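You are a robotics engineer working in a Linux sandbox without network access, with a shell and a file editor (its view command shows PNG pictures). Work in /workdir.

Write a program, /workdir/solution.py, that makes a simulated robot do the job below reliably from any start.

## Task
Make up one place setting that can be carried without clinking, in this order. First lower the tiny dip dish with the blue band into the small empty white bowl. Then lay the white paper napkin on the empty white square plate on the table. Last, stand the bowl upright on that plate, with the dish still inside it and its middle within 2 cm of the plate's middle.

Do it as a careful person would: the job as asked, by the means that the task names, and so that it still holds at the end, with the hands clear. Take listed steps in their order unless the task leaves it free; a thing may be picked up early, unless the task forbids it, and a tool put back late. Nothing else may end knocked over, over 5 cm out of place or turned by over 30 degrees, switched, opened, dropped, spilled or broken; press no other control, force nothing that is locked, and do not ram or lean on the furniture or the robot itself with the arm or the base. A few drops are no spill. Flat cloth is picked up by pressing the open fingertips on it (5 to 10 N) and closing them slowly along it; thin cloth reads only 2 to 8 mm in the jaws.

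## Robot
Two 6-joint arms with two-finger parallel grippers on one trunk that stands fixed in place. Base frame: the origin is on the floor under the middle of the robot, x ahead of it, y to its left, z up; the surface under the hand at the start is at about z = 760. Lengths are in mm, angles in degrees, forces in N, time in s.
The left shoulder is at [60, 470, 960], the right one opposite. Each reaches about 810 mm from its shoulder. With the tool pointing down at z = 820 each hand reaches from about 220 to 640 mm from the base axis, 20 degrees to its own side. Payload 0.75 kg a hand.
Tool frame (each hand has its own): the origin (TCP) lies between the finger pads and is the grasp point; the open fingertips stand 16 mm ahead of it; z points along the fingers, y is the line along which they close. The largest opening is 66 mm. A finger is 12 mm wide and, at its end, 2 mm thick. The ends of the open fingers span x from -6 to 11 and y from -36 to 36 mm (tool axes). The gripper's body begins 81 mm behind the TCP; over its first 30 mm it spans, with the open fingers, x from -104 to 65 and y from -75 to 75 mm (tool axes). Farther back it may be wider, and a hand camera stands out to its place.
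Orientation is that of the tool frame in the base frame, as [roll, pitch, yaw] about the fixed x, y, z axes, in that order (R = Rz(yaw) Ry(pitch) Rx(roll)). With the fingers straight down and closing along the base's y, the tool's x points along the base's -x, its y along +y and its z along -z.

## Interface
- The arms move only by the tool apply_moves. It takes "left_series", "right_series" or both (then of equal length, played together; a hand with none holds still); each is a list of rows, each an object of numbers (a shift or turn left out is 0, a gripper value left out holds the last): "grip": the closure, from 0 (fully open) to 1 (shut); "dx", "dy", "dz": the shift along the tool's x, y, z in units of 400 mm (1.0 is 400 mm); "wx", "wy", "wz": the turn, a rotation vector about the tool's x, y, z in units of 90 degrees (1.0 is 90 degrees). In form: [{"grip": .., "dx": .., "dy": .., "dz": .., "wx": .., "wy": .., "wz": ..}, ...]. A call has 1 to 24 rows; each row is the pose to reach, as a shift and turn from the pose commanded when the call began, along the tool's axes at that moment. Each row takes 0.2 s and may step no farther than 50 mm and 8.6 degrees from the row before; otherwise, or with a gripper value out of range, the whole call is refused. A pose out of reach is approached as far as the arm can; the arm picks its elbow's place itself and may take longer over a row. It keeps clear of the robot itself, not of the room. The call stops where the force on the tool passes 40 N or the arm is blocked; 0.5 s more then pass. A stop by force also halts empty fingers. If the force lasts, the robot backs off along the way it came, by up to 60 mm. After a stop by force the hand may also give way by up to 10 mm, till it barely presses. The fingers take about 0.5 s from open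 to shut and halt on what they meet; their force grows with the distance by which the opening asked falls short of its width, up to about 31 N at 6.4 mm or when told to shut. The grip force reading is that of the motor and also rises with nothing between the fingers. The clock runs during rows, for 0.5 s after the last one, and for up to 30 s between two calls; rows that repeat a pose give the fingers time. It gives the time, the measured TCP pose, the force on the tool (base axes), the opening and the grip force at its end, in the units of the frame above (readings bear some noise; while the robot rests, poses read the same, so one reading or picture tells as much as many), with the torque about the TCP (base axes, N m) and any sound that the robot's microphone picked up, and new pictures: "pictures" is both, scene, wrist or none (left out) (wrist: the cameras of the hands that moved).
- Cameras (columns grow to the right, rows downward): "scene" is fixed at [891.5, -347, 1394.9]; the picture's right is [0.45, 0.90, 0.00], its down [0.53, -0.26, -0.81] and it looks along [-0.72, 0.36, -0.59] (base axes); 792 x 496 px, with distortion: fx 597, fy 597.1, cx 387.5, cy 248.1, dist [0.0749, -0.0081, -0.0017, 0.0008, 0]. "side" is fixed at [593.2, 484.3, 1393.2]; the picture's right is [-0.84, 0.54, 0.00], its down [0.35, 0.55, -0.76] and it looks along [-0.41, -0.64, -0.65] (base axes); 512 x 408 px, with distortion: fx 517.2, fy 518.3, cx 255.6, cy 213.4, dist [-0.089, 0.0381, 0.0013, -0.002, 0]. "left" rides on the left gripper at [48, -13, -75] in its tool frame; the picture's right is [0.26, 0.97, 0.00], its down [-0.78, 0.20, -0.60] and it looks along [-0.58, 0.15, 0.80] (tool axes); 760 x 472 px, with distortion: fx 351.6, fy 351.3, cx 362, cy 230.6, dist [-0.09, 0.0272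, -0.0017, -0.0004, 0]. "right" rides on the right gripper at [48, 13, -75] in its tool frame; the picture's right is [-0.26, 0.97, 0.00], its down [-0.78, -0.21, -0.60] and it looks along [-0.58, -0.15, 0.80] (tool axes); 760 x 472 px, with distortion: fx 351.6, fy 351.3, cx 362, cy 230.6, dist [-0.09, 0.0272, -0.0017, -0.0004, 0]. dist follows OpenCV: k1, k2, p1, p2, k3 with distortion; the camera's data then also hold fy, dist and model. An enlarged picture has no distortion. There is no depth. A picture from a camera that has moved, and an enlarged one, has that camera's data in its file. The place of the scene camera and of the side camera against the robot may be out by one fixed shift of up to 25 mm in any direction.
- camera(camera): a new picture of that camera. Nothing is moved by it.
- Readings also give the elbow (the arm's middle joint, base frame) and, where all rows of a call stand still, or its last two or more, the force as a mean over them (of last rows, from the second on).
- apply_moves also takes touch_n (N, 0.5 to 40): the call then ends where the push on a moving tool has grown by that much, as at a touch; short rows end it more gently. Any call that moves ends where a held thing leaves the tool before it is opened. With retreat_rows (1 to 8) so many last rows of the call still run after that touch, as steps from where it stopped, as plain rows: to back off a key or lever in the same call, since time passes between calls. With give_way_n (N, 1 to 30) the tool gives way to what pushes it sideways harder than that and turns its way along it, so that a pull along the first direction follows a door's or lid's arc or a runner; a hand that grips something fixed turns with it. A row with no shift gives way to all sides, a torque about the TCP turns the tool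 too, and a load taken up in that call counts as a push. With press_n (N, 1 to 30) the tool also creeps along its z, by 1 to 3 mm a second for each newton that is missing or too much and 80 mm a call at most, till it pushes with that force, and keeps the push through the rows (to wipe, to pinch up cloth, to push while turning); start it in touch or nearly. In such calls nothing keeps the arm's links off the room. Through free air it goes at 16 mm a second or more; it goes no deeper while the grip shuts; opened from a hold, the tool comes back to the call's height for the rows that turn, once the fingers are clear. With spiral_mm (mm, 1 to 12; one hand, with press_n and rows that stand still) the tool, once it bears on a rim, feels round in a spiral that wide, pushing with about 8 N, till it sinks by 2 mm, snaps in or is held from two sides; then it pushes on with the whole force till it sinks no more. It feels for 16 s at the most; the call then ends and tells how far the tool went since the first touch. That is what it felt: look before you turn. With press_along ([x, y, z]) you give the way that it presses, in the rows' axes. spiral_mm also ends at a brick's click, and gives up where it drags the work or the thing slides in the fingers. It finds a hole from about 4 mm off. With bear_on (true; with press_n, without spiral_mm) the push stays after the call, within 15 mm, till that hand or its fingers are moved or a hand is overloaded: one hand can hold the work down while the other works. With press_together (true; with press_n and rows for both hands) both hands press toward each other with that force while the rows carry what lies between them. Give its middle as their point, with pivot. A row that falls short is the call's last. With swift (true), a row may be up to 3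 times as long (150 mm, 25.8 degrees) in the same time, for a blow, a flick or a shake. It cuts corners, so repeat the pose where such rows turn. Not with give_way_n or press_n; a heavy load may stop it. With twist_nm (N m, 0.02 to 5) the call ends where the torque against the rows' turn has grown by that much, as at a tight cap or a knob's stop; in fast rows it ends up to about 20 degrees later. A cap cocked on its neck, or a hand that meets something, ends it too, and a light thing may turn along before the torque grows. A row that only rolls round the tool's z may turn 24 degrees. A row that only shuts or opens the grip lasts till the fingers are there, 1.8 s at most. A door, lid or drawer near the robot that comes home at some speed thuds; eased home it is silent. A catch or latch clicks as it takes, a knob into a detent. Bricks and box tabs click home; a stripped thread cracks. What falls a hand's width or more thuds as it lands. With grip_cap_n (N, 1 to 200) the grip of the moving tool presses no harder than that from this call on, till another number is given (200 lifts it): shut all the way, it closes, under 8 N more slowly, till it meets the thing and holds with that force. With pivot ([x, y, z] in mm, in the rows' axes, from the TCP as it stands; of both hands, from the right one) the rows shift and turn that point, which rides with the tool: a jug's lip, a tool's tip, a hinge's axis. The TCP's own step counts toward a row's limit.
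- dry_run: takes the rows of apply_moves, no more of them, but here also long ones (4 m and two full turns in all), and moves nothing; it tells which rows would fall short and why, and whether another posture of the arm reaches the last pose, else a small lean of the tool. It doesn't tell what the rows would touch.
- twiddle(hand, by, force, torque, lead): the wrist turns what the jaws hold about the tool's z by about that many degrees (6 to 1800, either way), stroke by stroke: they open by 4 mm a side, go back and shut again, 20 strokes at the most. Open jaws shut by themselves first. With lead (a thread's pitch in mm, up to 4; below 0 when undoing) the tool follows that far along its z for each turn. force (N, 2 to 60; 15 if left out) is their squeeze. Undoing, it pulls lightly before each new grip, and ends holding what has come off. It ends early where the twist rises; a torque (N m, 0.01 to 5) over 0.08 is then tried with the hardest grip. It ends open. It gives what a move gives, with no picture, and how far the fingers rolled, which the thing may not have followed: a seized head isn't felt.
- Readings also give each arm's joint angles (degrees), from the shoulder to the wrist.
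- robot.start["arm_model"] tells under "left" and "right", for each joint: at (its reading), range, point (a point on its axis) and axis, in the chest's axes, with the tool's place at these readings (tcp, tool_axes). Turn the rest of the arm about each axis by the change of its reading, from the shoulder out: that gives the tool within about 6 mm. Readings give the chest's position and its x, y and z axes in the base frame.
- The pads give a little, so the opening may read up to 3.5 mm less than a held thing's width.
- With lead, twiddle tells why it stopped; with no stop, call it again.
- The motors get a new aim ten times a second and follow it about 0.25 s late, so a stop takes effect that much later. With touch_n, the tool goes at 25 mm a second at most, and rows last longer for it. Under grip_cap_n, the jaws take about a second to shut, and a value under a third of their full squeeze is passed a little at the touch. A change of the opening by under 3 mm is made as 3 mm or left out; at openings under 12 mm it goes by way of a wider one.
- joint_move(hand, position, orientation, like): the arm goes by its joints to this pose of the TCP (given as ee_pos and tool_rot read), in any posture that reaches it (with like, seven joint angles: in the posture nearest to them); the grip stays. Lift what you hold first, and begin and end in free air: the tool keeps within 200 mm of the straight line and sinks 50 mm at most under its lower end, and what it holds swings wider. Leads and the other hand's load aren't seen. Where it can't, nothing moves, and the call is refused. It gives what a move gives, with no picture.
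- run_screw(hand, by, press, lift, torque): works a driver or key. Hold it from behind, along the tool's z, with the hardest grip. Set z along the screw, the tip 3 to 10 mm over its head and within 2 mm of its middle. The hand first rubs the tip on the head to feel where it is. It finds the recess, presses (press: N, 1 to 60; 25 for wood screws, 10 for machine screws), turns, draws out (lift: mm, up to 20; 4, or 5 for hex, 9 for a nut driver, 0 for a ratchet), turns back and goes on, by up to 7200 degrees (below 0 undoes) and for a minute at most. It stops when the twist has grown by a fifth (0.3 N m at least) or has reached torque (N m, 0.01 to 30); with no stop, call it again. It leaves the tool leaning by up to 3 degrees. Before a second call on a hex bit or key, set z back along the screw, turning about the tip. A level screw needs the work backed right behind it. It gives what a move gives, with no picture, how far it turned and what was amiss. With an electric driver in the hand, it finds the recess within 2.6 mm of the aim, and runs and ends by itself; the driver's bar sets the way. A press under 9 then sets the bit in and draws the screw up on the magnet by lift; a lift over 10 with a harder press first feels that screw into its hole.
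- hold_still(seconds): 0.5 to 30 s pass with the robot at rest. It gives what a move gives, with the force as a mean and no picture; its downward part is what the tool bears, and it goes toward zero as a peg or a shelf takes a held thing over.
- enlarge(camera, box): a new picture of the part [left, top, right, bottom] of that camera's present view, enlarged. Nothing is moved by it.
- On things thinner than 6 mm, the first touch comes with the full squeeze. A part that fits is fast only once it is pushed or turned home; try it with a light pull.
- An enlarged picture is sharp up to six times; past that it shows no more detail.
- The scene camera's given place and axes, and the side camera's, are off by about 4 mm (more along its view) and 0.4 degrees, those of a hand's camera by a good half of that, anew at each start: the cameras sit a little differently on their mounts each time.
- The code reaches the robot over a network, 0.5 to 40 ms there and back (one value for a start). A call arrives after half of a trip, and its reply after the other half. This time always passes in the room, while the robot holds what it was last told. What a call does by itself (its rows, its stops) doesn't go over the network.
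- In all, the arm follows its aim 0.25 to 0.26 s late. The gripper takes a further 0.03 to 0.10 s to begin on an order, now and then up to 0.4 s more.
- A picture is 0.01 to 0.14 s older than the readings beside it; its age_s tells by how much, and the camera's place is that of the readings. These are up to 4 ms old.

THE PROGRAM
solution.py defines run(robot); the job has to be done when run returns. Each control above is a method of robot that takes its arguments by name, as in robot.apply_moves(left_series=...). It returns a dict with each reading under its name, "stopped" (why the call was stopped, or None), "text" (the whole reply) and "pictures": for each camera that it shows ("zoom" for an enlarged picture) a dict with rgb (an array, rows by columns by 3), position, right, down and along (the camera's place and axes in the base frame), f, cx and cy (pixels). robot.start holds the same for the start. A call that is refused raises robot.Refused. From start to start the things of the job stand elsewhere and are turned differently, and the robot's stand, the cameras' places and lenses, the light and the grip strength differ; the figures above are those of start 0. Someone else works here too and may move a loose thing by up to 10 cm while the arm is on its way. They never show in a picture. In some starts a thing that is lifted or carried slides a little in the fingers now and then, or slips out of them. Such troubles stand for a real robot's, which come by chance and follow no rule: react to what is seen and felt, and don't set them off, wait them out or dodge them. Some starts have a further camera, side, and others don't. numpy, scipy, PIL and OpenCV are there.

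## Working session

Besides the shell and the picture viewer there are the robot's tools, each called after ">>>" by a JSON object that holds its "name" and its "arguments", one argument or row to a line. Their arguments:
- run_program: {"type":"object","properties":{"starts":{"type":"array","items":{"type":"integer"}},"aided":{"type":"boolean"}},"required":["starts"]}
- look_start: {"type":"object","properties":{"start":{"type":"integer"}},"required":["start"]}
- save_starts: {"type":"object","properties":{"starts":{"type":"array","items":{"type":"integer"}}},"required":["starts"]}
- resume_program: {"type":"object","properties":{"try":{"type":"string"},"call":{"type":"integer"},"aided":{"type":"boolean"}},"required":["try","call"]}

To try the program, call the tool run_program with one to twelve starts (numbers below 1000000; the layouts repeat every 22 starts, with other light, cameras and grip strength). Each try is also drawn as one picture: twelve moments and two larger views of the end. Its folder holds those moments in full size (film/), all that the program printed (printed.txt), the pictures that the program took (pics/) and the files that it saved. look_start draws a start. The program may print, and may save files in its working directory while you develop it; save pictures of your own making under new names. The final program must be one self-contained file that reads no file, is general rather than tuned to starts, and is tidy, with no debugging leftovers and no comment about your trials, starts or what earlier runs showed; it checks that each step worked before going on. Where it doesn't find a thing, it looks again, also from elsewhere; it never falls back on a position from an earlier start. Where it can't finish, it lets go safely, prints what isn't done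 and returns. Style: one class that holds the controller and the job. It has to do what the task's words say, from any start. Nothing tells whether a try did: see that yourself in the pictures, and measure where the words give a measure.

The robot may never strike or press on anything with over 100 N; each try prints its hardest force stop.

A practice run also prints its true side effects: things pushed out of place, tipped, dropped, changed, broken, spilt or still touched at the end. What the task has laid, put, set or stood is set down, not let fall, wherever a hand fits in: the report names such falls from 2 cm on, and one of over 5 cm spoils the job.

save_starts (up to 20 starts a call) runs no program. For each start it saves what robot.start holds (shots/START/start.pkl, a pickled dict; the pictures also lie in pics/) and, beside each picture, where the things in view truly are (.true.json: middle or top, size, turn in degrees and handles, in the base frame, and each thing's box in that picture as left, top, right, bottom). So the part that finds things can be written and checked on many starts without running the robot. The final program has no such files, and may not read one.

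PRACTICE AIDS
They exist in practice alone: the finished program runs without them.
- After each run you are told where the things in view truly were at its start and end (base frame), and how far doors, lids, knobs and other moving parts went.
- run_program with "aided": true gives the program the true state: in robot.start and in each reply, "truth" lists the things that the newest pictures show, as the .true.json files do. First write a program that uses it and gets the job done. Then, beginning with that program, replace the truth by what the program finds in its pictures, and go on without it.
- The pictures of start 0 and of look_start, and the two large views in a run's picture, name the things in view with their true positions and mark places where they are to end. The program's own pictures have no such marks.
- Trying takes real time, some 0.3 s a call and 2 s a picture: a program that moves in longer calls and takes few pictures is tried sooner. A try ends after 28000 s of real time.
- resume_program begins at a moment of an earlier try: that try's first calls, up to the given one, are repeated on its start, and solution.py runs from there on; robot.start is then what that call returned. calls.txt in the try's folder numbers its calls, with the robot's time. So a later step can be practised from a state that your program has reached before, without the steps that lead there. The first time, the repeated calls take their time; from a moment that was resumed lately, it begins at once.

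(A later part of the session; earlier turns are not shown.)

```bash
        if self.held["depth"] < 5 or self.opening() < 0.8:
            raise Setback(f"the {self.held['kind']} hangs by too little of its rim")
        return cam

    def held_place(self):
        position, axes = self.pose()
        return position + axes @ self.held["middle"]

    def holding(self, middle, lean=0.0):
        """The tool's pose that brings the held rim's middle to a place, with its far side lower by lean."""
        heading = unit(level(middle - SHOULDER[self.hand]))
        axes = tool_axes(self.hand, heading, WALL)
        axes = swing(axes @ self.held["upright"], unit(UP + heading * np.tan(np.radians(lean)))) @ axes
        return middle - axes @ self.held["middle"], axes

    def carry(self, *middles, lean=0.0, step=22.0):
        poses = [self.holding(middle, lean) for middle in middles]
        self.follow([(within_reach(self.hand, position, axes), axes) for position, axes in poses], step=step)

    def release(self, *openings):
        """Opens the fingers and draws them out along the wall that they held."""
        self.place[self.held["kind"]] = self.held_place()
        self.held = None
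        self.grip(*openings)
        position, axes = self.pose()
        self.move(position - axes[:, 2] * 34, step=5, free=False)

    def set_aside(self, hands):
        """Sets what is held down on a free part of the table."""
        kind = self.held["kind"]
        here = self.held_place()
        place = self.free_spot(kind, here, hands)
        if kind == "napkin":
            self.spread(place, unit(level(place - SHOULDER[self.hand])))
            return
        height = max(here[2], place[2] + CARRY + 35 * (self.room(here, kind, "plate", "napkin") < RADIUS[kind] and kind == "dish"))
        self.carry(np.r_[here[:2], height], np.r_[place[:2], height])
        self.touch_down(*self.holding(place), 25)
        self.release(8, 12, 16, 16)

    # ---- Handling the napkin

    def take_napkin(self, napkin):
        """Pinches an edge of the napkin between a finger on it and a finger beside it, and lifts it."""
        outwards = unit(level(napkin["middle"] - SHOULDER[self.hand]))
        sides = [turn(UP * quarter) @ unit(level(napkin["axes"][:, 0])) for quarter in (0, 90, 180, 270)]
        heading = max(sides, key=lambda way: 20 * way @ outwards + min(
            self.room(napkin["middle"] - way * (NAPKIN_HALF + 15), "napkin"), 15) * 2)
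        axes = tool_axes(self.hand, heading, 0)
        for _ in range(4):
            edge = napkin["middle"] - heading * (NAPKIN_HALF - NAPKIN_BITE)
            self.move(edge + UP * (FINGERTIP + 38), axes, opening=NAPKIN_OPENING, step=15)
            closer = fit(self.picture(), "napkin", napkin["middle"], napkin["axes"], (8, 8, 3), 0.5, span=6)
            if closer["score"] < 0.4:
                raise Setback("the napkin is gone from under the fingers")
            shift, napkin = closer["middle"] - napkin["middle"], closer
            if np.linalg.norm(shift) < 6:
                break
        tips = edge + shift + UP * FINGERTIP
        self.move(tips + UP * 26, axes, step=8)
        if self.touch_down(tips + UP * 4, axes, 22) is None:
            raise Setback("the fingers met nothing under the napkin")
        self.napkin_moved = True
        self.grip(*[NAPKIN_OPENING] * 6, *np.linspace(NAPKIN_OPENING, 0, 12), 0, 0, 0, 0, press_n=6)
        self.grip(0, 0)
        if self.opening() < 0.4:
            raise Setback("the fingers shut on no napkin")
        self.held = {"kind": "napkin", "middle": axes.T @ heading * (NAPKIN_HALF - NAPKIN_BITE)}
        self.move(self.pose()[0] + UP * 130 + heading * 20, step=10)
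        if self.opening() < 0.4:
            raise Setback("the napkin stayed behind")

    def spread(self, middle, heading, watched=None):
        """Draws the hanging napkin down and back so that it comes to lie about middle, and lets it go."""
        axes = tool_axes(self.hand, heading, 0)
        tips = middle - heading * (NAPKIN_HALF + 2) + UP * FINGERTIP
        self.move(tips + UP * 125 + heading * 65, axes, step=18)
        if watched and self.has_moved(watched):
            return False
        self.move(tips + UP * 22, axes, step=8)
        if watched and self.has_moved(watched):
            self.move(tips + UP * 125 + heading * 30, axes, step=12)
            return False
        self.touch_down(tips + UP * 3, axes, 22)
        self.place["napkin"], self.held = middle, None
        self.grip(0, 0, 0, *np.linspace(0, NAPKIN_OPENING + 4, 12), *[NAPKIN_OPENING + 4] * 2, press_n=4)
        self.move(self.pose()[0] + UP * 60, step=8, free=False)
        return True

    # ---- The job. Each step first looks whether it is done, so a second call checks the first.

    def nest_dish(self):
        if not self.hand_for("dish", "bowl"):
            return False
        bowl = self.find("bowl")
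        if dish_inside(bowl["cam"], bowl):
            return True
        if self.strain(self.hand, "dish", "bowl") > 15 and not self.hand_for("dish", "bowl"):
            return False
        self.mark("bowl")
        self.take(self.find("dish"))
        for _ in range(4):
            self.has_moved("bowl")
            if self.distance(self.hand, "bowl") > PUT_REACH + 20:
                raise Setback("the bowl is out of reach")
            if self.lower_dish():
                return False
        raise Setback("the dish does not get into the bowl", "bowl")

    def lower_dish(self):
        """Carries the dish low up to the bowl, over its rim and down. Returns whether it was let go there."""
        lean, bowl, here = 10.0, self.place["bowl"], self.held_place()
        way, gap = unit(level(bowl - here)), RADIUS["bowl"] + RADIUS["dish"] + 25
        if apart(here, bowl) > gap + 20 and here[2] < bowl[2] + 20:
            self.carry(np.r_[(bowl - way * gap)[:2], here[2]], lean=lean / 2)
            self.check_hold()
            if self.has_moved("bowl"):
                return False
        over = bowl + UP * (HEIGHT["dish"] + 15)
        self.carry(np.r_[self.held_place()[:2], over[2]], over, lean=lean)
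        for height, slack in ((15, 25), (0, 5)):
            cam = self.look_at_held()
            guesses = [bowl] + [middle for middle, _ in candidates(cam, "bowl", bowl, slack, (0.97, 1.03), 2)]
            seen = max((fit(cam, "bowl", guess, np.eye(3), (8, 8, 3), 1.0) for guess in guesses),
                       key=lambda thing: thing["score"])
            if seen["hits"].mean() < max(0.5 * seen["shown"], 0.1):
                self.carry(np.r_[self.held_place()[:2], over[2]], lean=lean)
                return False
            self.place["bowl"] = bowl = seen["middle"]
            # Leaning, the dish rests its far side on its seat while the outer finger stays clear of the bowl.
            seat = bowl + unit(level(bowl - SHOULDER[self.hand])) * 4 - UP * 10.5
            if height:
                self.carry(seat + UP * 45, seat + UP * height, lean=lean, step=6)
        position, axes = self.holding(seat, lean)
        self.move(position, axes, step=3, free=False)
        if self.pose()[0][2] > position[2] + 2:
            self.move(position, axes, step=3, free=False)
        self.release(6, 6, 10, 10, 10)
        return True

    def lay_napkin(self):
        self.hand_for("napkin", "plate")
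        plate = self.find("plate")
        if self.napkin_moved:
            middle, size = paper_on(plate["cam"], plate)
            if size > 0.5 and apart(middle, plate["middle"]) < 35:
                return True
        self.mark("plate")
        self.take_napkin(self.find("napkin"))
        self.has_moved("plate")
        outwards = unit(level(self.place["plate"] - SHOULDER[self.hand]))
        heading = max((turn(UP * quarter) @ plate["axes"][:, 0] for quarter in (0, 90, 180, 270)),
                      key=lambda way: way @ outwards)
        for _ in range(4):
            if self.spread(self.place["plate"] - UP * PLATE_DEPTH, unit(level(heading)), "plate"):
                return False
        raise Setback("the plate does not keep its place", "plate")

    def stand_bowl(self):
        if not self.hand_for("bowl", "plate"):
            return False
        plate = self.find("plate")
        self.mark("plate")
        bowl = self.find("bowl")
        if not dish_inside(bowl["cam"], bowl):
            self.done[0] = False
            raise Setback("the dish does not show in the bowl", "dish")
        if not self.has_moved("plate") and apart(bowl["middle"], plate["middle"]) < 12 and lean_of(bowl["axes"]) < 8:
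            return True
        self.take(bowl)
        for _ in range(4):
            self.has_moved("plate")
            if self.distance(self.hand, "plate") > PUT_REACH + 30:
                raise Setback("the plate is out of reach")
            rim = self.place["plate"] + UP * (HEIGHT["bowl"] - PLATE_DEPTH + 1)
            self.carry(np.r_[self.held_place()[:2], rim[2] + 27], rim + UP * 27)
            self.look_at_held()
            if self.has_moved("plate"):
                continue
            early = self.touch_down(*self.holding(rim), 12)
            if early is not None and not self.has_moved("plate"):
                self.release(8, 11, 14, 14)
                return False
            self.carry(self.held_place() + UP * 27, step=8)
        raise Setback("the bowl does not come to stand on the plate", "plate")

    def recover(self, setback):
        """Frees the hand without letting anything fall, and notes what has to be looked for again."""
        lost = set(setback.lost)
        if self.held and self.opening() > 0.4:
            self.set_aside({self.hand})
        elif self.held:
            kind = self.held["kind"]
            self.place[kind], self.held = np.r_[self.held_place()[:2], TABLE + HEIGHT[kind]], None
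        if self.pose()[0][2] < TABLE + 105:
            self.grip(*[max(self.opening(), 14)] * 3)
            self.move(self.pose()[0] - self.pose()[1][:, 2] * 35, step=8, free=False)
        return lost

    def run(self):
        steps = ((self.nest_dish, "the dish is not in the bowl"), (self.lay_napkin, "the napkin is not on the plate"),
                 (self.stand_bowl, "the bowl does not stand in the middle of the plate"))
        setback, lost = None, set()
        for _ in range(ROUNDS):
            try:
                if setback:
                    lost |= self.recover(setback)
                    setback = None
                if all(self.done):
                    break
                lost |= set(HEIGHT) - set(self.place)
                if lost:
                    self.park_both()
                    self.survey(*lost)
                    lost = set()
                index = self.done.index(False)
                self.done[index] = steps[index][0]()
            except Setback as trouble:
                print("Setback:", trouble)
                setback = trouble
        self.park_both()
        for done, (_, lack) in zip(self.done, steps):
            if not done:
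                print("Not done:", lack)

    def park_both(self):
        self.use("left" if self.hand == "right" else "right")
        self.park()


def run(robot):
    PlaceSetting(robot).run()
E
cat > src/dev.py <<'E'


import pickle, time, functools
np.set_printoptions(precision=1,suppress=True,linewidth=220)
NM={'dish':'dip dish','bowl':'small bowl','plate':'plate at the table edge','napkin':'paper napkin'}
LOG=open('log.txt','w')
def log(*a): print(*a,file=LOG,flush=True)
class Spy:
    def __init__(s,robot):
        s.r=robot; s.start=robot.start; s.Refused=robot.Refused; s.truth={}; s.upd(robot.start); s.n=0; s.t=0
    def upd(s,rep):
        for t in rep.get('truth') or []: s.truth[t['name']]=t
    def __getattr__(s,name):
        def call(**kw):
            rep=getattr(s.r,name)(**kw); s.upd(rep); s.n+=1; s.t=rep.get('t',s.t)
            if rep.get('stopped') and 'as much as was asked' not in rep['stopped']: log('   STOP',s.n,rep['stopped'][:150])
            for l in rep['text'].split('\n'):
                if 'sound' in l or 'heard' in l or 'microphone' in l: log('   SOUND',s.n,l[:120])
            return rep
        return call
    def tr(s,k):
        t=s.truth.get(NM[k])
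        if not t: return ''
        if k=='napkin': return f"T:{np.array(t['centre']).astype(int)} top {t.get('top_z')} open {t.get('lies_open')}"
        return f"T:{k} {np.array(t['centre']).astype(int)} tilt {t.get('tilt')}"
COUNT=[0]; CUR=[None]
def keep(cam,tag,*things):
    COUNT[0]+=1; name='%02d_%s'%(COUNT[0],tag); s=CUR[0]
    im=cam['rgb'][:,:,::-1].copy()
    for f in things:
        for p,h,u in zip(f['pixels'],f['hits'],usable(cam,f['pixels'])):
            if u: cv2.circle(im,(int(p[0]*8),int(p[1]*8)),10,(0,int(255*h),int(255*(1-h))),-1,cv2.LINE_AA,3)
    cv2.imwrite(name+'.jpg',im)
    c={k:v for k,v in cam.items() if k not in('smooth','gx','gy','edges','free','rgb')}
    pickle.dump(dict(cam=c,png=cv2.imencode('.jpg',cam['rgb'],[1,97])[1],free=np.packbits(cam['free']),truth=dict(s.robot.truth),things=[{k:v for k,v in t.items() if k!='cam'} for t in things],pose=s.pose(),opening=s.opening(),hand=s.hand,place=dict(s.place)),open(name+'.pkl','wb'))
    return name
FITS=[]
_fit=fit
def fit(cam,*a,**k):
    f=_fit(cam,*a,**k); FITS.append((cam,f)); return f
def flush():
    groups={}
    for cam,f in FITS: groups.setdefault((id(cam['rgb']),f['kind']),[]).append((cam,f))
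    FITS.clear()
    for (_,kind),g in groups.items():
        cam,f=max(g,key=lambda cf:cf[1].get('belief',cf[1]['score'])); s=CUR[0]
        name=keep(cam,cam.get('name','h')+'_'+kind,f)
        log(f"   {name} b{f.get('belief',0):.2f} s{f['score']:.2f} v{f['shown']:.2f}",f['middle'],'lean %.1f'%lean_of(f['axes']),s.robot.tr(kind))
_paper=paper_on
def paper_on(cam,plate):
    r=_paper(cam,plate); log('   paper',r[0]-plate['middle'],'size %.2f'%r[1],CUR[0].robot.tr('napkin'),CUR[0].robot.tr('plate')); return r
class Dev(PlaceSetting):
    def picture(s,name=None):
        flush(); cam=PlaceSetting.picture(s,name); cam['name']=name or s.hand[0]; return cam
    def play(s,*a,**k):
        flush(); return PlaceSetting.play(s,*a,**k)
def traced(name):
    inner=getattr(PlaceSetting,name)
    def call(s,*a,**k):
        flush(); arg=' '.join(x if isinstance(x,str) else x['kind'] if isinstance(x,dict) else str(x) if isinstance(x,Setback) else '' for x in a)
        if name in('nest_dish','lay_napkin','stand_bowl','recover','set_aside','take','take_napkin','lower_dish','spread','survey','release'): log(f'[{s.robot.n} t{s.robot.t:.0f}] {s.hand} {name} {arg}')
        r=inner(s,*a,**k)
        if name in('touch_down','rim_in_fingers'): log('   ',name,np.array(r,float),'w',s.opening())
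        if name=='look_at_held': log('    held',s.held['middle'],100*s.held['upright'],'gf',s.readings[s.hand+'_gripper_force'])
        if name=='has_moved' and r: flush(); log('    MOVED',arg,s.place[a[0]])
        if name=='take_napkin': log('    napkin w',s.opening())
        if name=='survey': flush(); log('   ',s.place)
        return r
    setattr(Dev,name,call)
for n in('nest_dish','lay_napkin','stand_bowl','recover','set_aside','take','take_napkin','lower_dish','spread','survey','release','touch_down','rim_in_fingers','look_at_held','has_moved'): traced(n)
def run(robot):
    s=CUR[0]=Dev(Spy(robot)); t=time.time()
    s.run(); flush(); log('END',s.done,s.robot.t,'real %.0f'%(time.time()-t))
    if 'plate' in s.place:
        cam=robot.start['pictures']['scene']; p=s.place['plate']; u,v=project(cam,p)[0]; w=150*cam['f']/np.linalg.norm(cam['position']-p); H,W=cam['rgb'].shape[:2]
        cv2.imwrite('end.jpg',s.robot.enlarge(camera='scene',box=[int(max(0,u-w)),int(max(0,v-w*.7)),int(min(W-1,u+w)),int(min(H-1,v+w*.6))])['pictures']['zoom']['rgb'][:,:,::-1])
        log('FINAL',*[s.robot.tr(k) for k in NM])
    s.hand='left'; s.move(np.array([260,120,1080.]),tool_axes('left',np.array([0,-1.,0]),-20))
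E
cat > tools/mk <<'E'
#!/bin/bash
cd /workdir
if [ "$1" = final ]; then cat src/vision.py src/arm.py src/job.py > solution.py; else cat src/vision.py src/arm.py src/job.py src/dev.py > solution.py; fi
python3 -m py_compile solution.py && (python3 -m pyflakes solution.py 2>/dev/null; true)
E
chmod +x tools/mk; tools/mk; df -h /workdir | tail -1
```

```text
/dev/vda        252G  2.2G   79G   3% /
```

>>> {"name": "run_program", "arguments": {
  "starts": [14,0],
  "aided": true
}}

```text
start 14: the program ran to its end; ended at 331 s after 245 calls; force stops 0; side effects: rice bowl tipped; picture: runs/014_start14/film.png
truly, at the start (base frame, mm): dip dish middle [661.0, -161.0, 775.0], turned -14.0 degrees; small bowl middle [406.0, 1.0, 788.0], turned -83.0 degrees; paper napkin middle [390.0, -440.0, 761.0], its own corners [[329.0, -405.0, 760.0], [349.0, -497.0, 760.0], [445.0, -479.0, 760.0], [427.0, -386.0, 761.0]], 100% lying open; plate at the table edge middle [415.0, -214.0, 770.0], turned -178.0 degrees; wrapper roller handle middle [259.0, 170.0, 817.0], turned to -0.0 degrees (shut 0.0, open 30.0); dough disc middle [412.0, 228.0, 765.0]; wrapper roller middle [241.0, 294.0, 780.0], turned to 0.0 degrees (shut 0.0, open 360.0); dough disc middle [347.0, 305.0, 765.0]; dumpling middle [705.0, -434.0, 774.0]; flour bowl middle [727.0, 33.0, 790.0], turned -90.0 degrees; dumpling middle [714.0, -507.0, 773.0]; dumpling middle [743.0, -428.0, 773.0]; teaspoon middle [500.0, -680.0, 767.0], turned -10.0 degrees
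truly, at the end (base frame, mm): dip dish middle [411.0, -197.0, 803.0], turned 29.0 degrees; small bowl middle [411.0, -197.0, 806.0], turned -52.0 degrees; paper napkin middle [414.0, -183.0, 782.0], its own corners [[379.0, -165.0, 823.0], [366.0, -225.0, 785.0], [458.0, -227.0, 777.0], [448.0, -133.0, 780.0]], 73% lying open; plate at the table edge middle [406.0, -214.0, 770.0], turned -178.0 degrees; wrapper roller handle middle [259.0, 170.0, 817.0], turned to -0.0 degrees (shut 0.0, open 30.0); wrapper roller middle [241.0, 294.0, 780.0], turned to 0.0 degrees (shut 0.0, open 360.0); dough disc middle [412.0, 228.0, 765.0]; dough disc middle [347.0, 305.0, 765.0]; teaspoon middle [500.0, -680.0, 767.0], turned -10.0 degrees; chopsticks middle [460.0, -760.0, 764.0], turned -2.0 degrees; wrapper roller swivel middle [226.0, 429.0, 781.0], turned to 0.0 degrees (shut 0.0, open 360.0)
truly, parts that move: wrapper roller handle turns from 0 (shut) to 30 (open) degrees: -0 at the start, -0 to -0 on the way, -0 at the end; wrapper roller turns from 0 (shut) to 360 (open) degrees: 0 at the start, 0 to 0 on the way, 0 at the end; wrapper roller swivel turns from 0 (shut) to 360 (open) degrees: 0 at the start, 0 to 0 on the way, 0 at the end
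Setback: the dish's rim is not between the fingers
Setback: the bowl is gone from under the fingers
Setback: the bowl is gone from under the fingers
Setback: the dish does not show in the bowl
Setback: the dish's rim is not between the fingers
Setback: the dish's rim is not between the fingers
Setback: the bowl is not where it was thought to be
Setback: the bowl is not where it was thought to be
Setback: found no bowl
Setback: the bowl is not where it was thought to be
Setback: found no bowl
Not done: the dish is not in the bowl
Not done: the bowl does not stand in the middle of the plate

start 0: the program ran to its end; ended at 215 s after 156 calls; force stops 0; side effects: none; picture: runs/014_start0/film.png
truly, at the start (base frame, mm): dip dish middle [514.0, 39.0, 775.0], turned -154.0 degrees; small bowl middle [364.0, 113.0, 788.0], turned -164.0 degrees; paper napkin middle [390.0, -340.0, 761.0], its own corners [[329.0, -305.0, 760.0], [349.0, -397.0, 760.0], [445.0, -379.0, 760.0], [427.0, -286.0, 761.0]], 100% lying open; plate at the table edge middle [335.0, -156.0, 770.0], turned 84.0 degrees; wrapper roller handle middle [259.0, 270.0, 817.0], turned to -0.0 degrees (shut 0.0, open 30.0); dough disc middle [412.0, 328.0, 765.0]; wrapper roller middle [241.0, 394.0, 780.0], turned to 0.0 degrees (shut 0.0, open 360.0); dough disc middle [347.0, 405.0, 765.0]
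truly, at the end (base frame, mm): dip dish middle [340.0, -180.0, 795.0], turned 133.0 degrees; small bowl middle [340.0, -180.0, 797.0], turned 133.0 degrees; paper napkin middle [335.0, -160.0, 772.0], its own corners [[296.0, -213.0, 780.0], [365.0, -209.0, 780.0], [386.0, -117.0, 773.0], [291.0, -114.0, 776.0]], 94% lying open; plate at the table edge middle [336.0, -171.0, 770.0], turned 82.0 degrees; wrapper roller handle middle [259.0, 270.0, 817.0], turned to -0.0 degrees (shut 0.0, open 30.0); chopsticks middle [460.0, -660.0, 764.0], turned -2.0 degrees; teaspoon middle [500.0, -580.0, 767.0], turned -10.0 degrees; wrapper roller middle [241.0, 394.0, 780.0], turned to 0.0 degrees (shut 0.0, open 360.0); dough disc middle [412.0, 328.0, 765.0]; dough disc middle [347.0, 405.0, 765.0]
truly, parts that move: wrapper roller handle turns from 0 (shut) to 30 (open) degrees: -0 at the start, -0 to -0 on the way, -0 at the end; wrapper roller turns from 0 (shut) to 360 (open) degrees: 0 at the start, 0 to 0 on the way, 0 at the end; wrapper roller swivel turns from 0 (shut) to 360 (open) degrees: 0 at the start, 0 to 0 on the way, 0 at the end
Setback: the bowl does not come to stand on the plate
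```

```bash
cd /workdir; tools/lg runs/014_start0/log.txt | cut -c1-150
```

```text
[2 t9] left survey dish plate napkin bowl
 01_scene_dish b0.70 s0.82 v1.00 [518.6 34.2 777.6] lean 1.2 T:dish [514 39 775] tilt 0
 02_side_dish b0.90 s0.95 v1.00 [522.3 37.7 802.1] lean 0.5 T:dish [514 39 775] tilt 0
 03_scene_plate b0.95 s0.95 v1.00 [345. -166.4 777.4] lean 0.3 T:plate [335 -156 770] tilt 0
 04_side_plate b0.68 s0.68 v1.00 [339.4 -171.9 774. ] lean 0.9 T:plate [335 -156 770] tilt 0
 05_scene_napkin b0.61 s0.69 v0.82 [393.1 -351.4 752.3] lean 0.6 T:[390 -340 761] top 764.0 open 1.0
 06_side_napkin b0.80 s0.80 v1.00 [398.5 -330.6 776.7] lean 0.6 T:[390 -340 761] top 764.0 open 1.0
 07_scene_bowl b0.64 s0.77 v1.00 [377.4 100.4 816.4] lean 0.3 T:bowl [364 113 788] tilt 0
 08_side_bowl b0.79 s0.85 v1.00 [372.8 108.4 822.3] lean 0.1 T:bowl [364 113 788] tilt 0
 {'dish': array([520.9, 36.4, 790. ]), 'plate': array([343.1, -168.3, 780. ]), 'napkin': array([396.5, -338.1, 761.5]), 'bowl': array([374.7, 105.2, 8
[4 t9] left nest_dish 
 09_l_bowl b0.83 s0.83 v0.90 [361.8 112.9 817.3] lean 1.6 T:bowl [364 113 788] tilt 0
 10_l_dish b0.00 s0.16 v1.00 [358. 118.7 803.5] lean 12.1 T:dish [514 39 775] tilt 0
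 11_scene_bowl b0.80 s0.80 v1.00 [366.2 109.8 805. ] lean 0.3 T:bowl [364 113 788] tilt 0
 12_side_bowl b0.85 s0.85 v1.00 [373.3 108.8 822.9] lean 0.1 T:bowl [364 113 788] tilt 0
 13_l_dish b0.97 s0.97 v1.00 [509.7 37.9 790.2] lean 0.9 T:dish [514 39 775] tilt 0
[10 t20] left take dish
 14_l_dish b0.93 s0.93 v0.75 [508.7 36.2 789.5] lean 0.3 T:dish [514 39 775] tilt 0
 15_l_dish b0.00 s0.93 v0.69 [510. 36.1 790.2] lean 0.3 T:dish [514 39 775] tilt 0
 rim_in_fingers [2.1 15. ] w 24.5
 16_l_dish b0.00 s0.92 v0.53 [508.3 35.5 803.5] lean 1.8 T:dish [510 41 791] tilt 3
 rim_in_fingers [1.2 8.1] w 2.2
 held [3.7 39.2 16.8] [1.7 22.9 -97.3] gf 31.0
 17_scene_bowl b0.21 s0.21 v1.00 [386.2 242.5 804.7] lean 0.1 T:bowl [364 113 788] tilt 0
 18_side_bowl b0.73 s0.73 v1.00 [369.1 101.7 814.2] lean 0.4 T:bowl [364 113 788] tilt 0
[19 t34] left lower_dish 
 19_l_dish b0.00 s0.92 v0.54 [464.7 58.6 797.1] lean 5.9 T:dish [466 64 785] tilt 7
 rim_in_fingers [1.3 8.7] w 2.2
 held [3.9 39. 16.4] [1.5 23.3 -97.2] gf 31.4
 20_scene_bowl b0.34 s0.34 v1.00 [474.7 40. 802.7] lean 0.1 T:bowl [364 113 788] tilt 0
 21_side_bowl b0.56 s0.56 v1.00 [368.9 101.5 814.2] lean 0.2 T:bowl [364 113 788] tilt 0
 22_l_dish b0.00 s0.91 v0.52 [357.6 110.7 865.5] lean 10.1 T:dish [360 116 852] tilt 11
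 rim_in_fingers [2.4 11.2] w 2.2
 held [3.8 37.8 14.2] [0.6 24.1 -97. ] gf 30.8
 23_l_bowl b0.00 s0.43 v0.27 [356.9 110.6 811.7] lean 0.1 T:bowl [364 113 788] tilt 0
 24_l_dish b0.00 s0.93 v0.52 [358.5 106.9 816.7] lean 10.2 T:dish [361 112 803] tilt 11
 rim_in_fingers [2.2 11.3] w 2.2
 held [3.7 38. 14.3] [1.1 24.6 -96.9] gf 31.0
 25_l_bowl b0.00 s0.85 v0.45 [360. 110.1 814.6] lean 0.3 T:bowl [364 113 788] tilt 0
[28 t43] left release 
[30 t47] left nest_dish 
 26_l_bowl b0.73 s0.73 v0.93 [357. 107.6 814.3] lean 0.2 T:bowl [363 110 788] tilt 0
 27_l_dish b0.00 s0.87 v1.00 [355.6 108.9 800.4] lean 2.9 T:dish [362 111 787] tilt 5
[33 t49] left lay_napkin 
 28_r_plate b0.93 s0.93 v0.73 [350.7 -169.9 772.5] lean 4.4 T:plate [335 -156 770] tilt 0
 29_scene_plate b0.95 s0.95 v1.00 [346.6 -166.9 779.3] lean 0.2 T:plate [335 -156 770] tilt 0
 30_side_plate b0.85 s0.85 v1.00 [340.6 -167.1 778.7] lean 0.5 T:plate [335 -156 770] tilt 0
 31_r_napkin b0.64 s0.74 v0.74 [386. -346.3 761.7] lean 0.0 T:[390 -340 761] top 764.0 open 1.0
[40 t58] right take_napkin napkin
 32_r_napkin b0.00 s0.67 v0.68 [385.7 -348.6 762.7] lean 0.0 T:[390 -340 761] top 764.0 open 1.0
 touch_down -3.594285110158353 w 32.0
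 napkin w 1.6
 33_scene_plate b0.95 s0.95 v1.00 [345.7 -166.6 778.2] lean 0.2 T:plate [335 -156 770] tilt 0
[49 t75] right 
 34_scene_plate b0.93 s0.93 v1.00 [345.8 -166.6 778.3] lean 0.2 T:plate [335 -156 770] tilt 0
 35_scene_plate b0.77 s0.77 v1.00 [346. -166.7 778.5] lean 0.1 T:plate [335 -156 770] tilt 0
 touch_down 0.6197295533694387 w 1.6
[57 t92] right lay_napkin 
 paper [-4.9 12.1 -10.3] size 0.86 T:[333 -160 771] top 782.0 open 0.92 T:plate [336 -171 770] tilt 0
 36_r_plate b0.90 s0.90 v0.69 [341.4 -173.6 779.1] lean 0.9 T:plate [336 -171 770] tilt 0
[60 t95] right stand_bowl 
 37_r_plate b0.85 s0.85 v0.76 [336.6 -172.6 780.3] lean 1.3 T:plate [336 -171 770] tilt 0
 38_scene_plate b0.94 s0.94 v1.00 [346.1 -181. 777.6] lean 0.3 T:plate [336 -171 770] tilt 0
 39_side_plate b0.81 s0.81 v1.00 [341.1 -182.3 778.2] lean 0.5 T:plate [336 -171 770] tilt 0
 40_r_bowl b0.80 s0.80 v0.92 [365.9 116.8 815.2] lean 3.1 T:bowl [363 110 788] tilt 0
 41_r_dish b0.00 s0.83 v1.00 [365.7 111.8 799.8] lean 5.6 T:dish [362 111 787] tilt 5
 42_scene_plate b0.94 s0.94 v1.00 [346.9 -181.3 778.5] lean 0.3 T:plate [336 -171 770] tilt 0
[67 t100] right take bowl
 43_r_dish b0.00 s0.83 v1.00 [365.7 111.8 799.8] lean 5.6 T:dish [362 111 787] tilt 5
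 44_r_bowl b0.84 s0.84 v0.72 [365. 112.9 810.2] lean 0.1 T:bowl [363 110 788] tilt 0
 45_r_bowl b0.00 s0.82 v0.67 [365.1 113.1 811.5] lean 0.2 T:bowl [363 110 788] tilt 0
 rim_in_fingers [1.3 17.6] w 24.1
 46_r_bowl b0.00 s0.80 v0.64 [364.8 112.3 810.9] lean 0.3 T:bowl [363 109 788] tilt 0
 rim_in_fingers [2.4 19.6] w 24.5
 47_r_bowl b0.00 s0.81 v0.60 [364.9 109.9 811.4] lean 0.2 T:bowl [364 106 788] tilt 0
 rim_in_fingers [2.9 22.4] w 24.5
 48_r_bowl b0.00 s0.53 v0.49 [365. 98.5 817.8] lean 1.9 T:bowl [373 90 809] tilt 4
 rim_in_fingers [1.3 11.9] w 3.2
 held [-3.1 -50.3 12. ] [-0.3 -15.6 -98.8] gf 11.9
 49_scene_plate b0.95 s0.95 v1.00 [346.9 -181.2 778.5] lean 0.3 T:plate [336 -171 770] tilt 0
 50_r_bowl b0.00 s0.66 v0.51 [335.8 -169.2 853.7] lean 2.4 T:bowl [338 -183 846] tilt 3
 rim_in_fingers [0.8 6.2] w 3.2
 held [-3.2 -52.8 16.1] [-1.7 -12.4 -99.2] gf 11.8
 51_scene_plate b0.76 s0.76 v1.00 [346.6 -181.2 778.2] lean 0.2 T:plate [336 -171 770] tilt 0
 touch_down nan w 3.2
 52_scene_plate b0.76 s0.76 v1.00 [346.9 -181.3 778.5] lean 0.2 T:plate [336 -171 770] tilt 0
 53_r_bowl b0.00 s0.67 v0.49 [330.5 -175.7 855. ] lean 2.4 T:bowl [334 -187 844] tilt 5
 rim_in_fingers [1.3 11.6] w 3.2
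 held [-3.1 -50.4 12.3] [-0.8 -15.5 -98.8] gf 12.0
 54_scene_plate b0.76 s0.76 v1.00 [346.8 -181.3 778.4] lean 0.2 T:plate [336 -171 770] tilt 0
 touch_down nan w 3.2
 55_scene_plate b0.77 s0.77 v1.00 [347. -181.3 778.5] lean 0.2 T:plate [336 -171 770] tilt 0
 56_r_bowl b0.00 s0.64 v0.50 [333.7 -171.7 851.5] lean 1.1 T:bowl [337 -185 842] tilt 4
 rim_in_fingers [0.2 8.9] w 3.2
 held [-3.1 -51.6 14.3] [-1.3 -14. -99. ] gf 11.8
 57_scene_plate b0.76 s0.76 v1.00 [346.8 -181.3 778.4] lean 0.2 T:plate [336 -171 770] tilt 0
 touch_down nan w 3.2
 58_scene_plate b0.76 s0.76 v1.00 [346.9 -181.3 778.5] lean 0.2 T:plate [336 -171 770] tilt 0
 59_r_bowl b0.00 s0.57 v0.50 [333.8 -174. 856.9] lean 1.1 T:bowl [337 -186 846] tilt 4
 rim_in_fingers [1.3 11.7] w 3.2
 held [-2.9 -50.4 12.5] [-0.1 -15.9 -98.7] gf 11.9
 60_scene_plate b0.77 s0.77 v1.00 [346.8 -181.2 778.4] lean 0.2 T:plate [336 -171 770] tilt 0
 touch_down nan w 3.2
[107 t154] right recover the bowl does not come to stand on the plate
[107 t154] right set_aside 
 touch_down -10.197341828694675 w 2.9
[110 t163] right release 
[115 t172] left survey plate
 61_scene_plate b0.94 s0.94 v1.00 [345.7 -180.9 777.2] lean 0.3 T:plate [336 -171 770] tilt 0
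 62_side_plate b0.58 s0.58 v1.00 [339.2 -191. 770.3] lean 1.0 T:plate [336 -171 770] tilt 0
 {'dish': array([361.9, 104.6, 805.2]), 'plate': array([343.9, -183.7, 780. ]), 'napkin': array([339.6, -160.7, 765.5]), 'bowl': array([467.4, -37.2, 
[117 t172] left stand_bowl 
 63_r_plate b0.87 s0.87 v0.73 [335.6 -181.8 776.7] lean 2.3 T:plate [336 -171 770] tilt 0
 64_scene_plate b0.94 s0.94 v1.00 [347.3 -181.4 779.2] lean 0.2 T:plate [336 -171 770] tilt 0
 65_side_plate b0.73 s0.73 v1.00 [342.6 -178.1 782.3] lean 0.1 T:plate [336 -171 770] tilt 0
 66_r_bowl b0.85 s0.85 v0.75 [473. -47.1 815.3] lean 1.1 T:bowl [471 -50 788] tilt 0
 67_r_dish b0.00 s0.97 v0.82 [472.6 -49.5 802. ] lean 15.9 T:dish [475 -49 789] tilt 14
 68_scene_plate b0.94 s0.94 v1.00 [346.4 -181.2 778.2] lean 0.2 T:plate [336 -171 770] tilt 0
[124 t178] right take bowl
 69_r_dish b0.00 s0.97 v0.82 [472.6 -49.5 802. ] lean 15.9 T:dish [475 -49 789] tilt 14
 70_r_bowl b0.88 s0.88 v0.79 [470.1 -48. 814.1] lean 0.4 T:bowl [471 -50 788] tilt 0
 71_r_bowl b0.00 s0.82 v0.71 [470.5 -47.1 814.4] lean 0.3 T:bowl [471 -50 788] tilt 0
 rim_in_fingers [4.3 8.2] w 24.5
 72_r_bowl b0.00 s0.81 v0.71 [470.4 -46.9 814.5] lean 0.3 T:bowl [471 -50 788] tilt 0
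 rim_in_fingers [3.9 11.1] w 24.5
 73_r_bowl b0.00 s0.82 v0.71 [470.8 -46.9 814.3] lean 0.2 T:bowl [471 -50 788] tilt 0
 rim_in_fingers [4.1 9.5] w 24.5
 74_r_bowl b0.00 s0.83 v0.57 [469.6 -44.4 843.9] lean 1.2 T:bowl [468 -48 819] tilt 1
 rim_in_fingers [0.8 9. ] w 2.5
 held [7.4 -49.9 17.7] [-0.3 -21. -97.8] gf 31.4
 75_scene_plate b0.87 s0.87 v1.00 [346.9 -181.3 778.5] lean 0.2 T:plate [336 -171 770] tilt 0
 76_r_bowl b0.00 s0.74 v0.57 [340.8 -171.3 855.8] lean 2.2 T:bowl [339 -177 832] tilt 1
 rim_in_fingers [0.5 5.5] w 2.5
 held [7.2 -51.3 20.3] [1.3 -19. -98.2] gf 31.0
 77_scene_plate b0.78 s0.78 v1.00 [346.7 -181.3 778.4] lean 0.3 T:plate [336 -171 770] tilt 0
 touch_down -5.570549428234813 w 2.5
 78_scene_plate b0.89 s0.89 v1.00 [346.9 -181.3 778.7] lean 0.4 T:plate [336 -171 770] tilt 0
[143 t200] right release 
[145 t204] right stand_bowl 
 79_r_plate b0.89 s0.89 v0.70 [337.8 -176.2 778.5] lean 0.8 T:plate [336 -171 770] tilt 0
 80_scene_plate b0.93 s0.93 v1.00 [347.6 -181.5 779.5] lean 0.3 T:plate [336 -171 770] tilt 0
 81_side_plate b0.70 s0.70 v1.00 [341.1 -182.5 777.8] lean 0.5 T:plate [336 -171 770] tilt 0
 82_r_bowl b0.79 s0.79 v0.89 [341.2 -175.9 823.4] lean 1.1 T:bowl [340 -180 797] tilt 0
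 83_r_dish b0.00 s0.92 v1.00 [341.6 -178.3 807.9] lean 2.6 T:dish [340 -180 795] tilt 0
 84_scene_plate b0.94 s0.94 v1.00 [346.9 -181.3 778.8] lean 0.4 T:plate [336 -171 770] tilt 0
END [True, True, True] 211.3 real 374
FINAL T:dish [340 -180 795] tilt 0 T:bowl [340 -180 797] tilt 0 T:plate [336 -171 770] tilt 0 T:[335 -160 772] top 780.0 open 0.94
```

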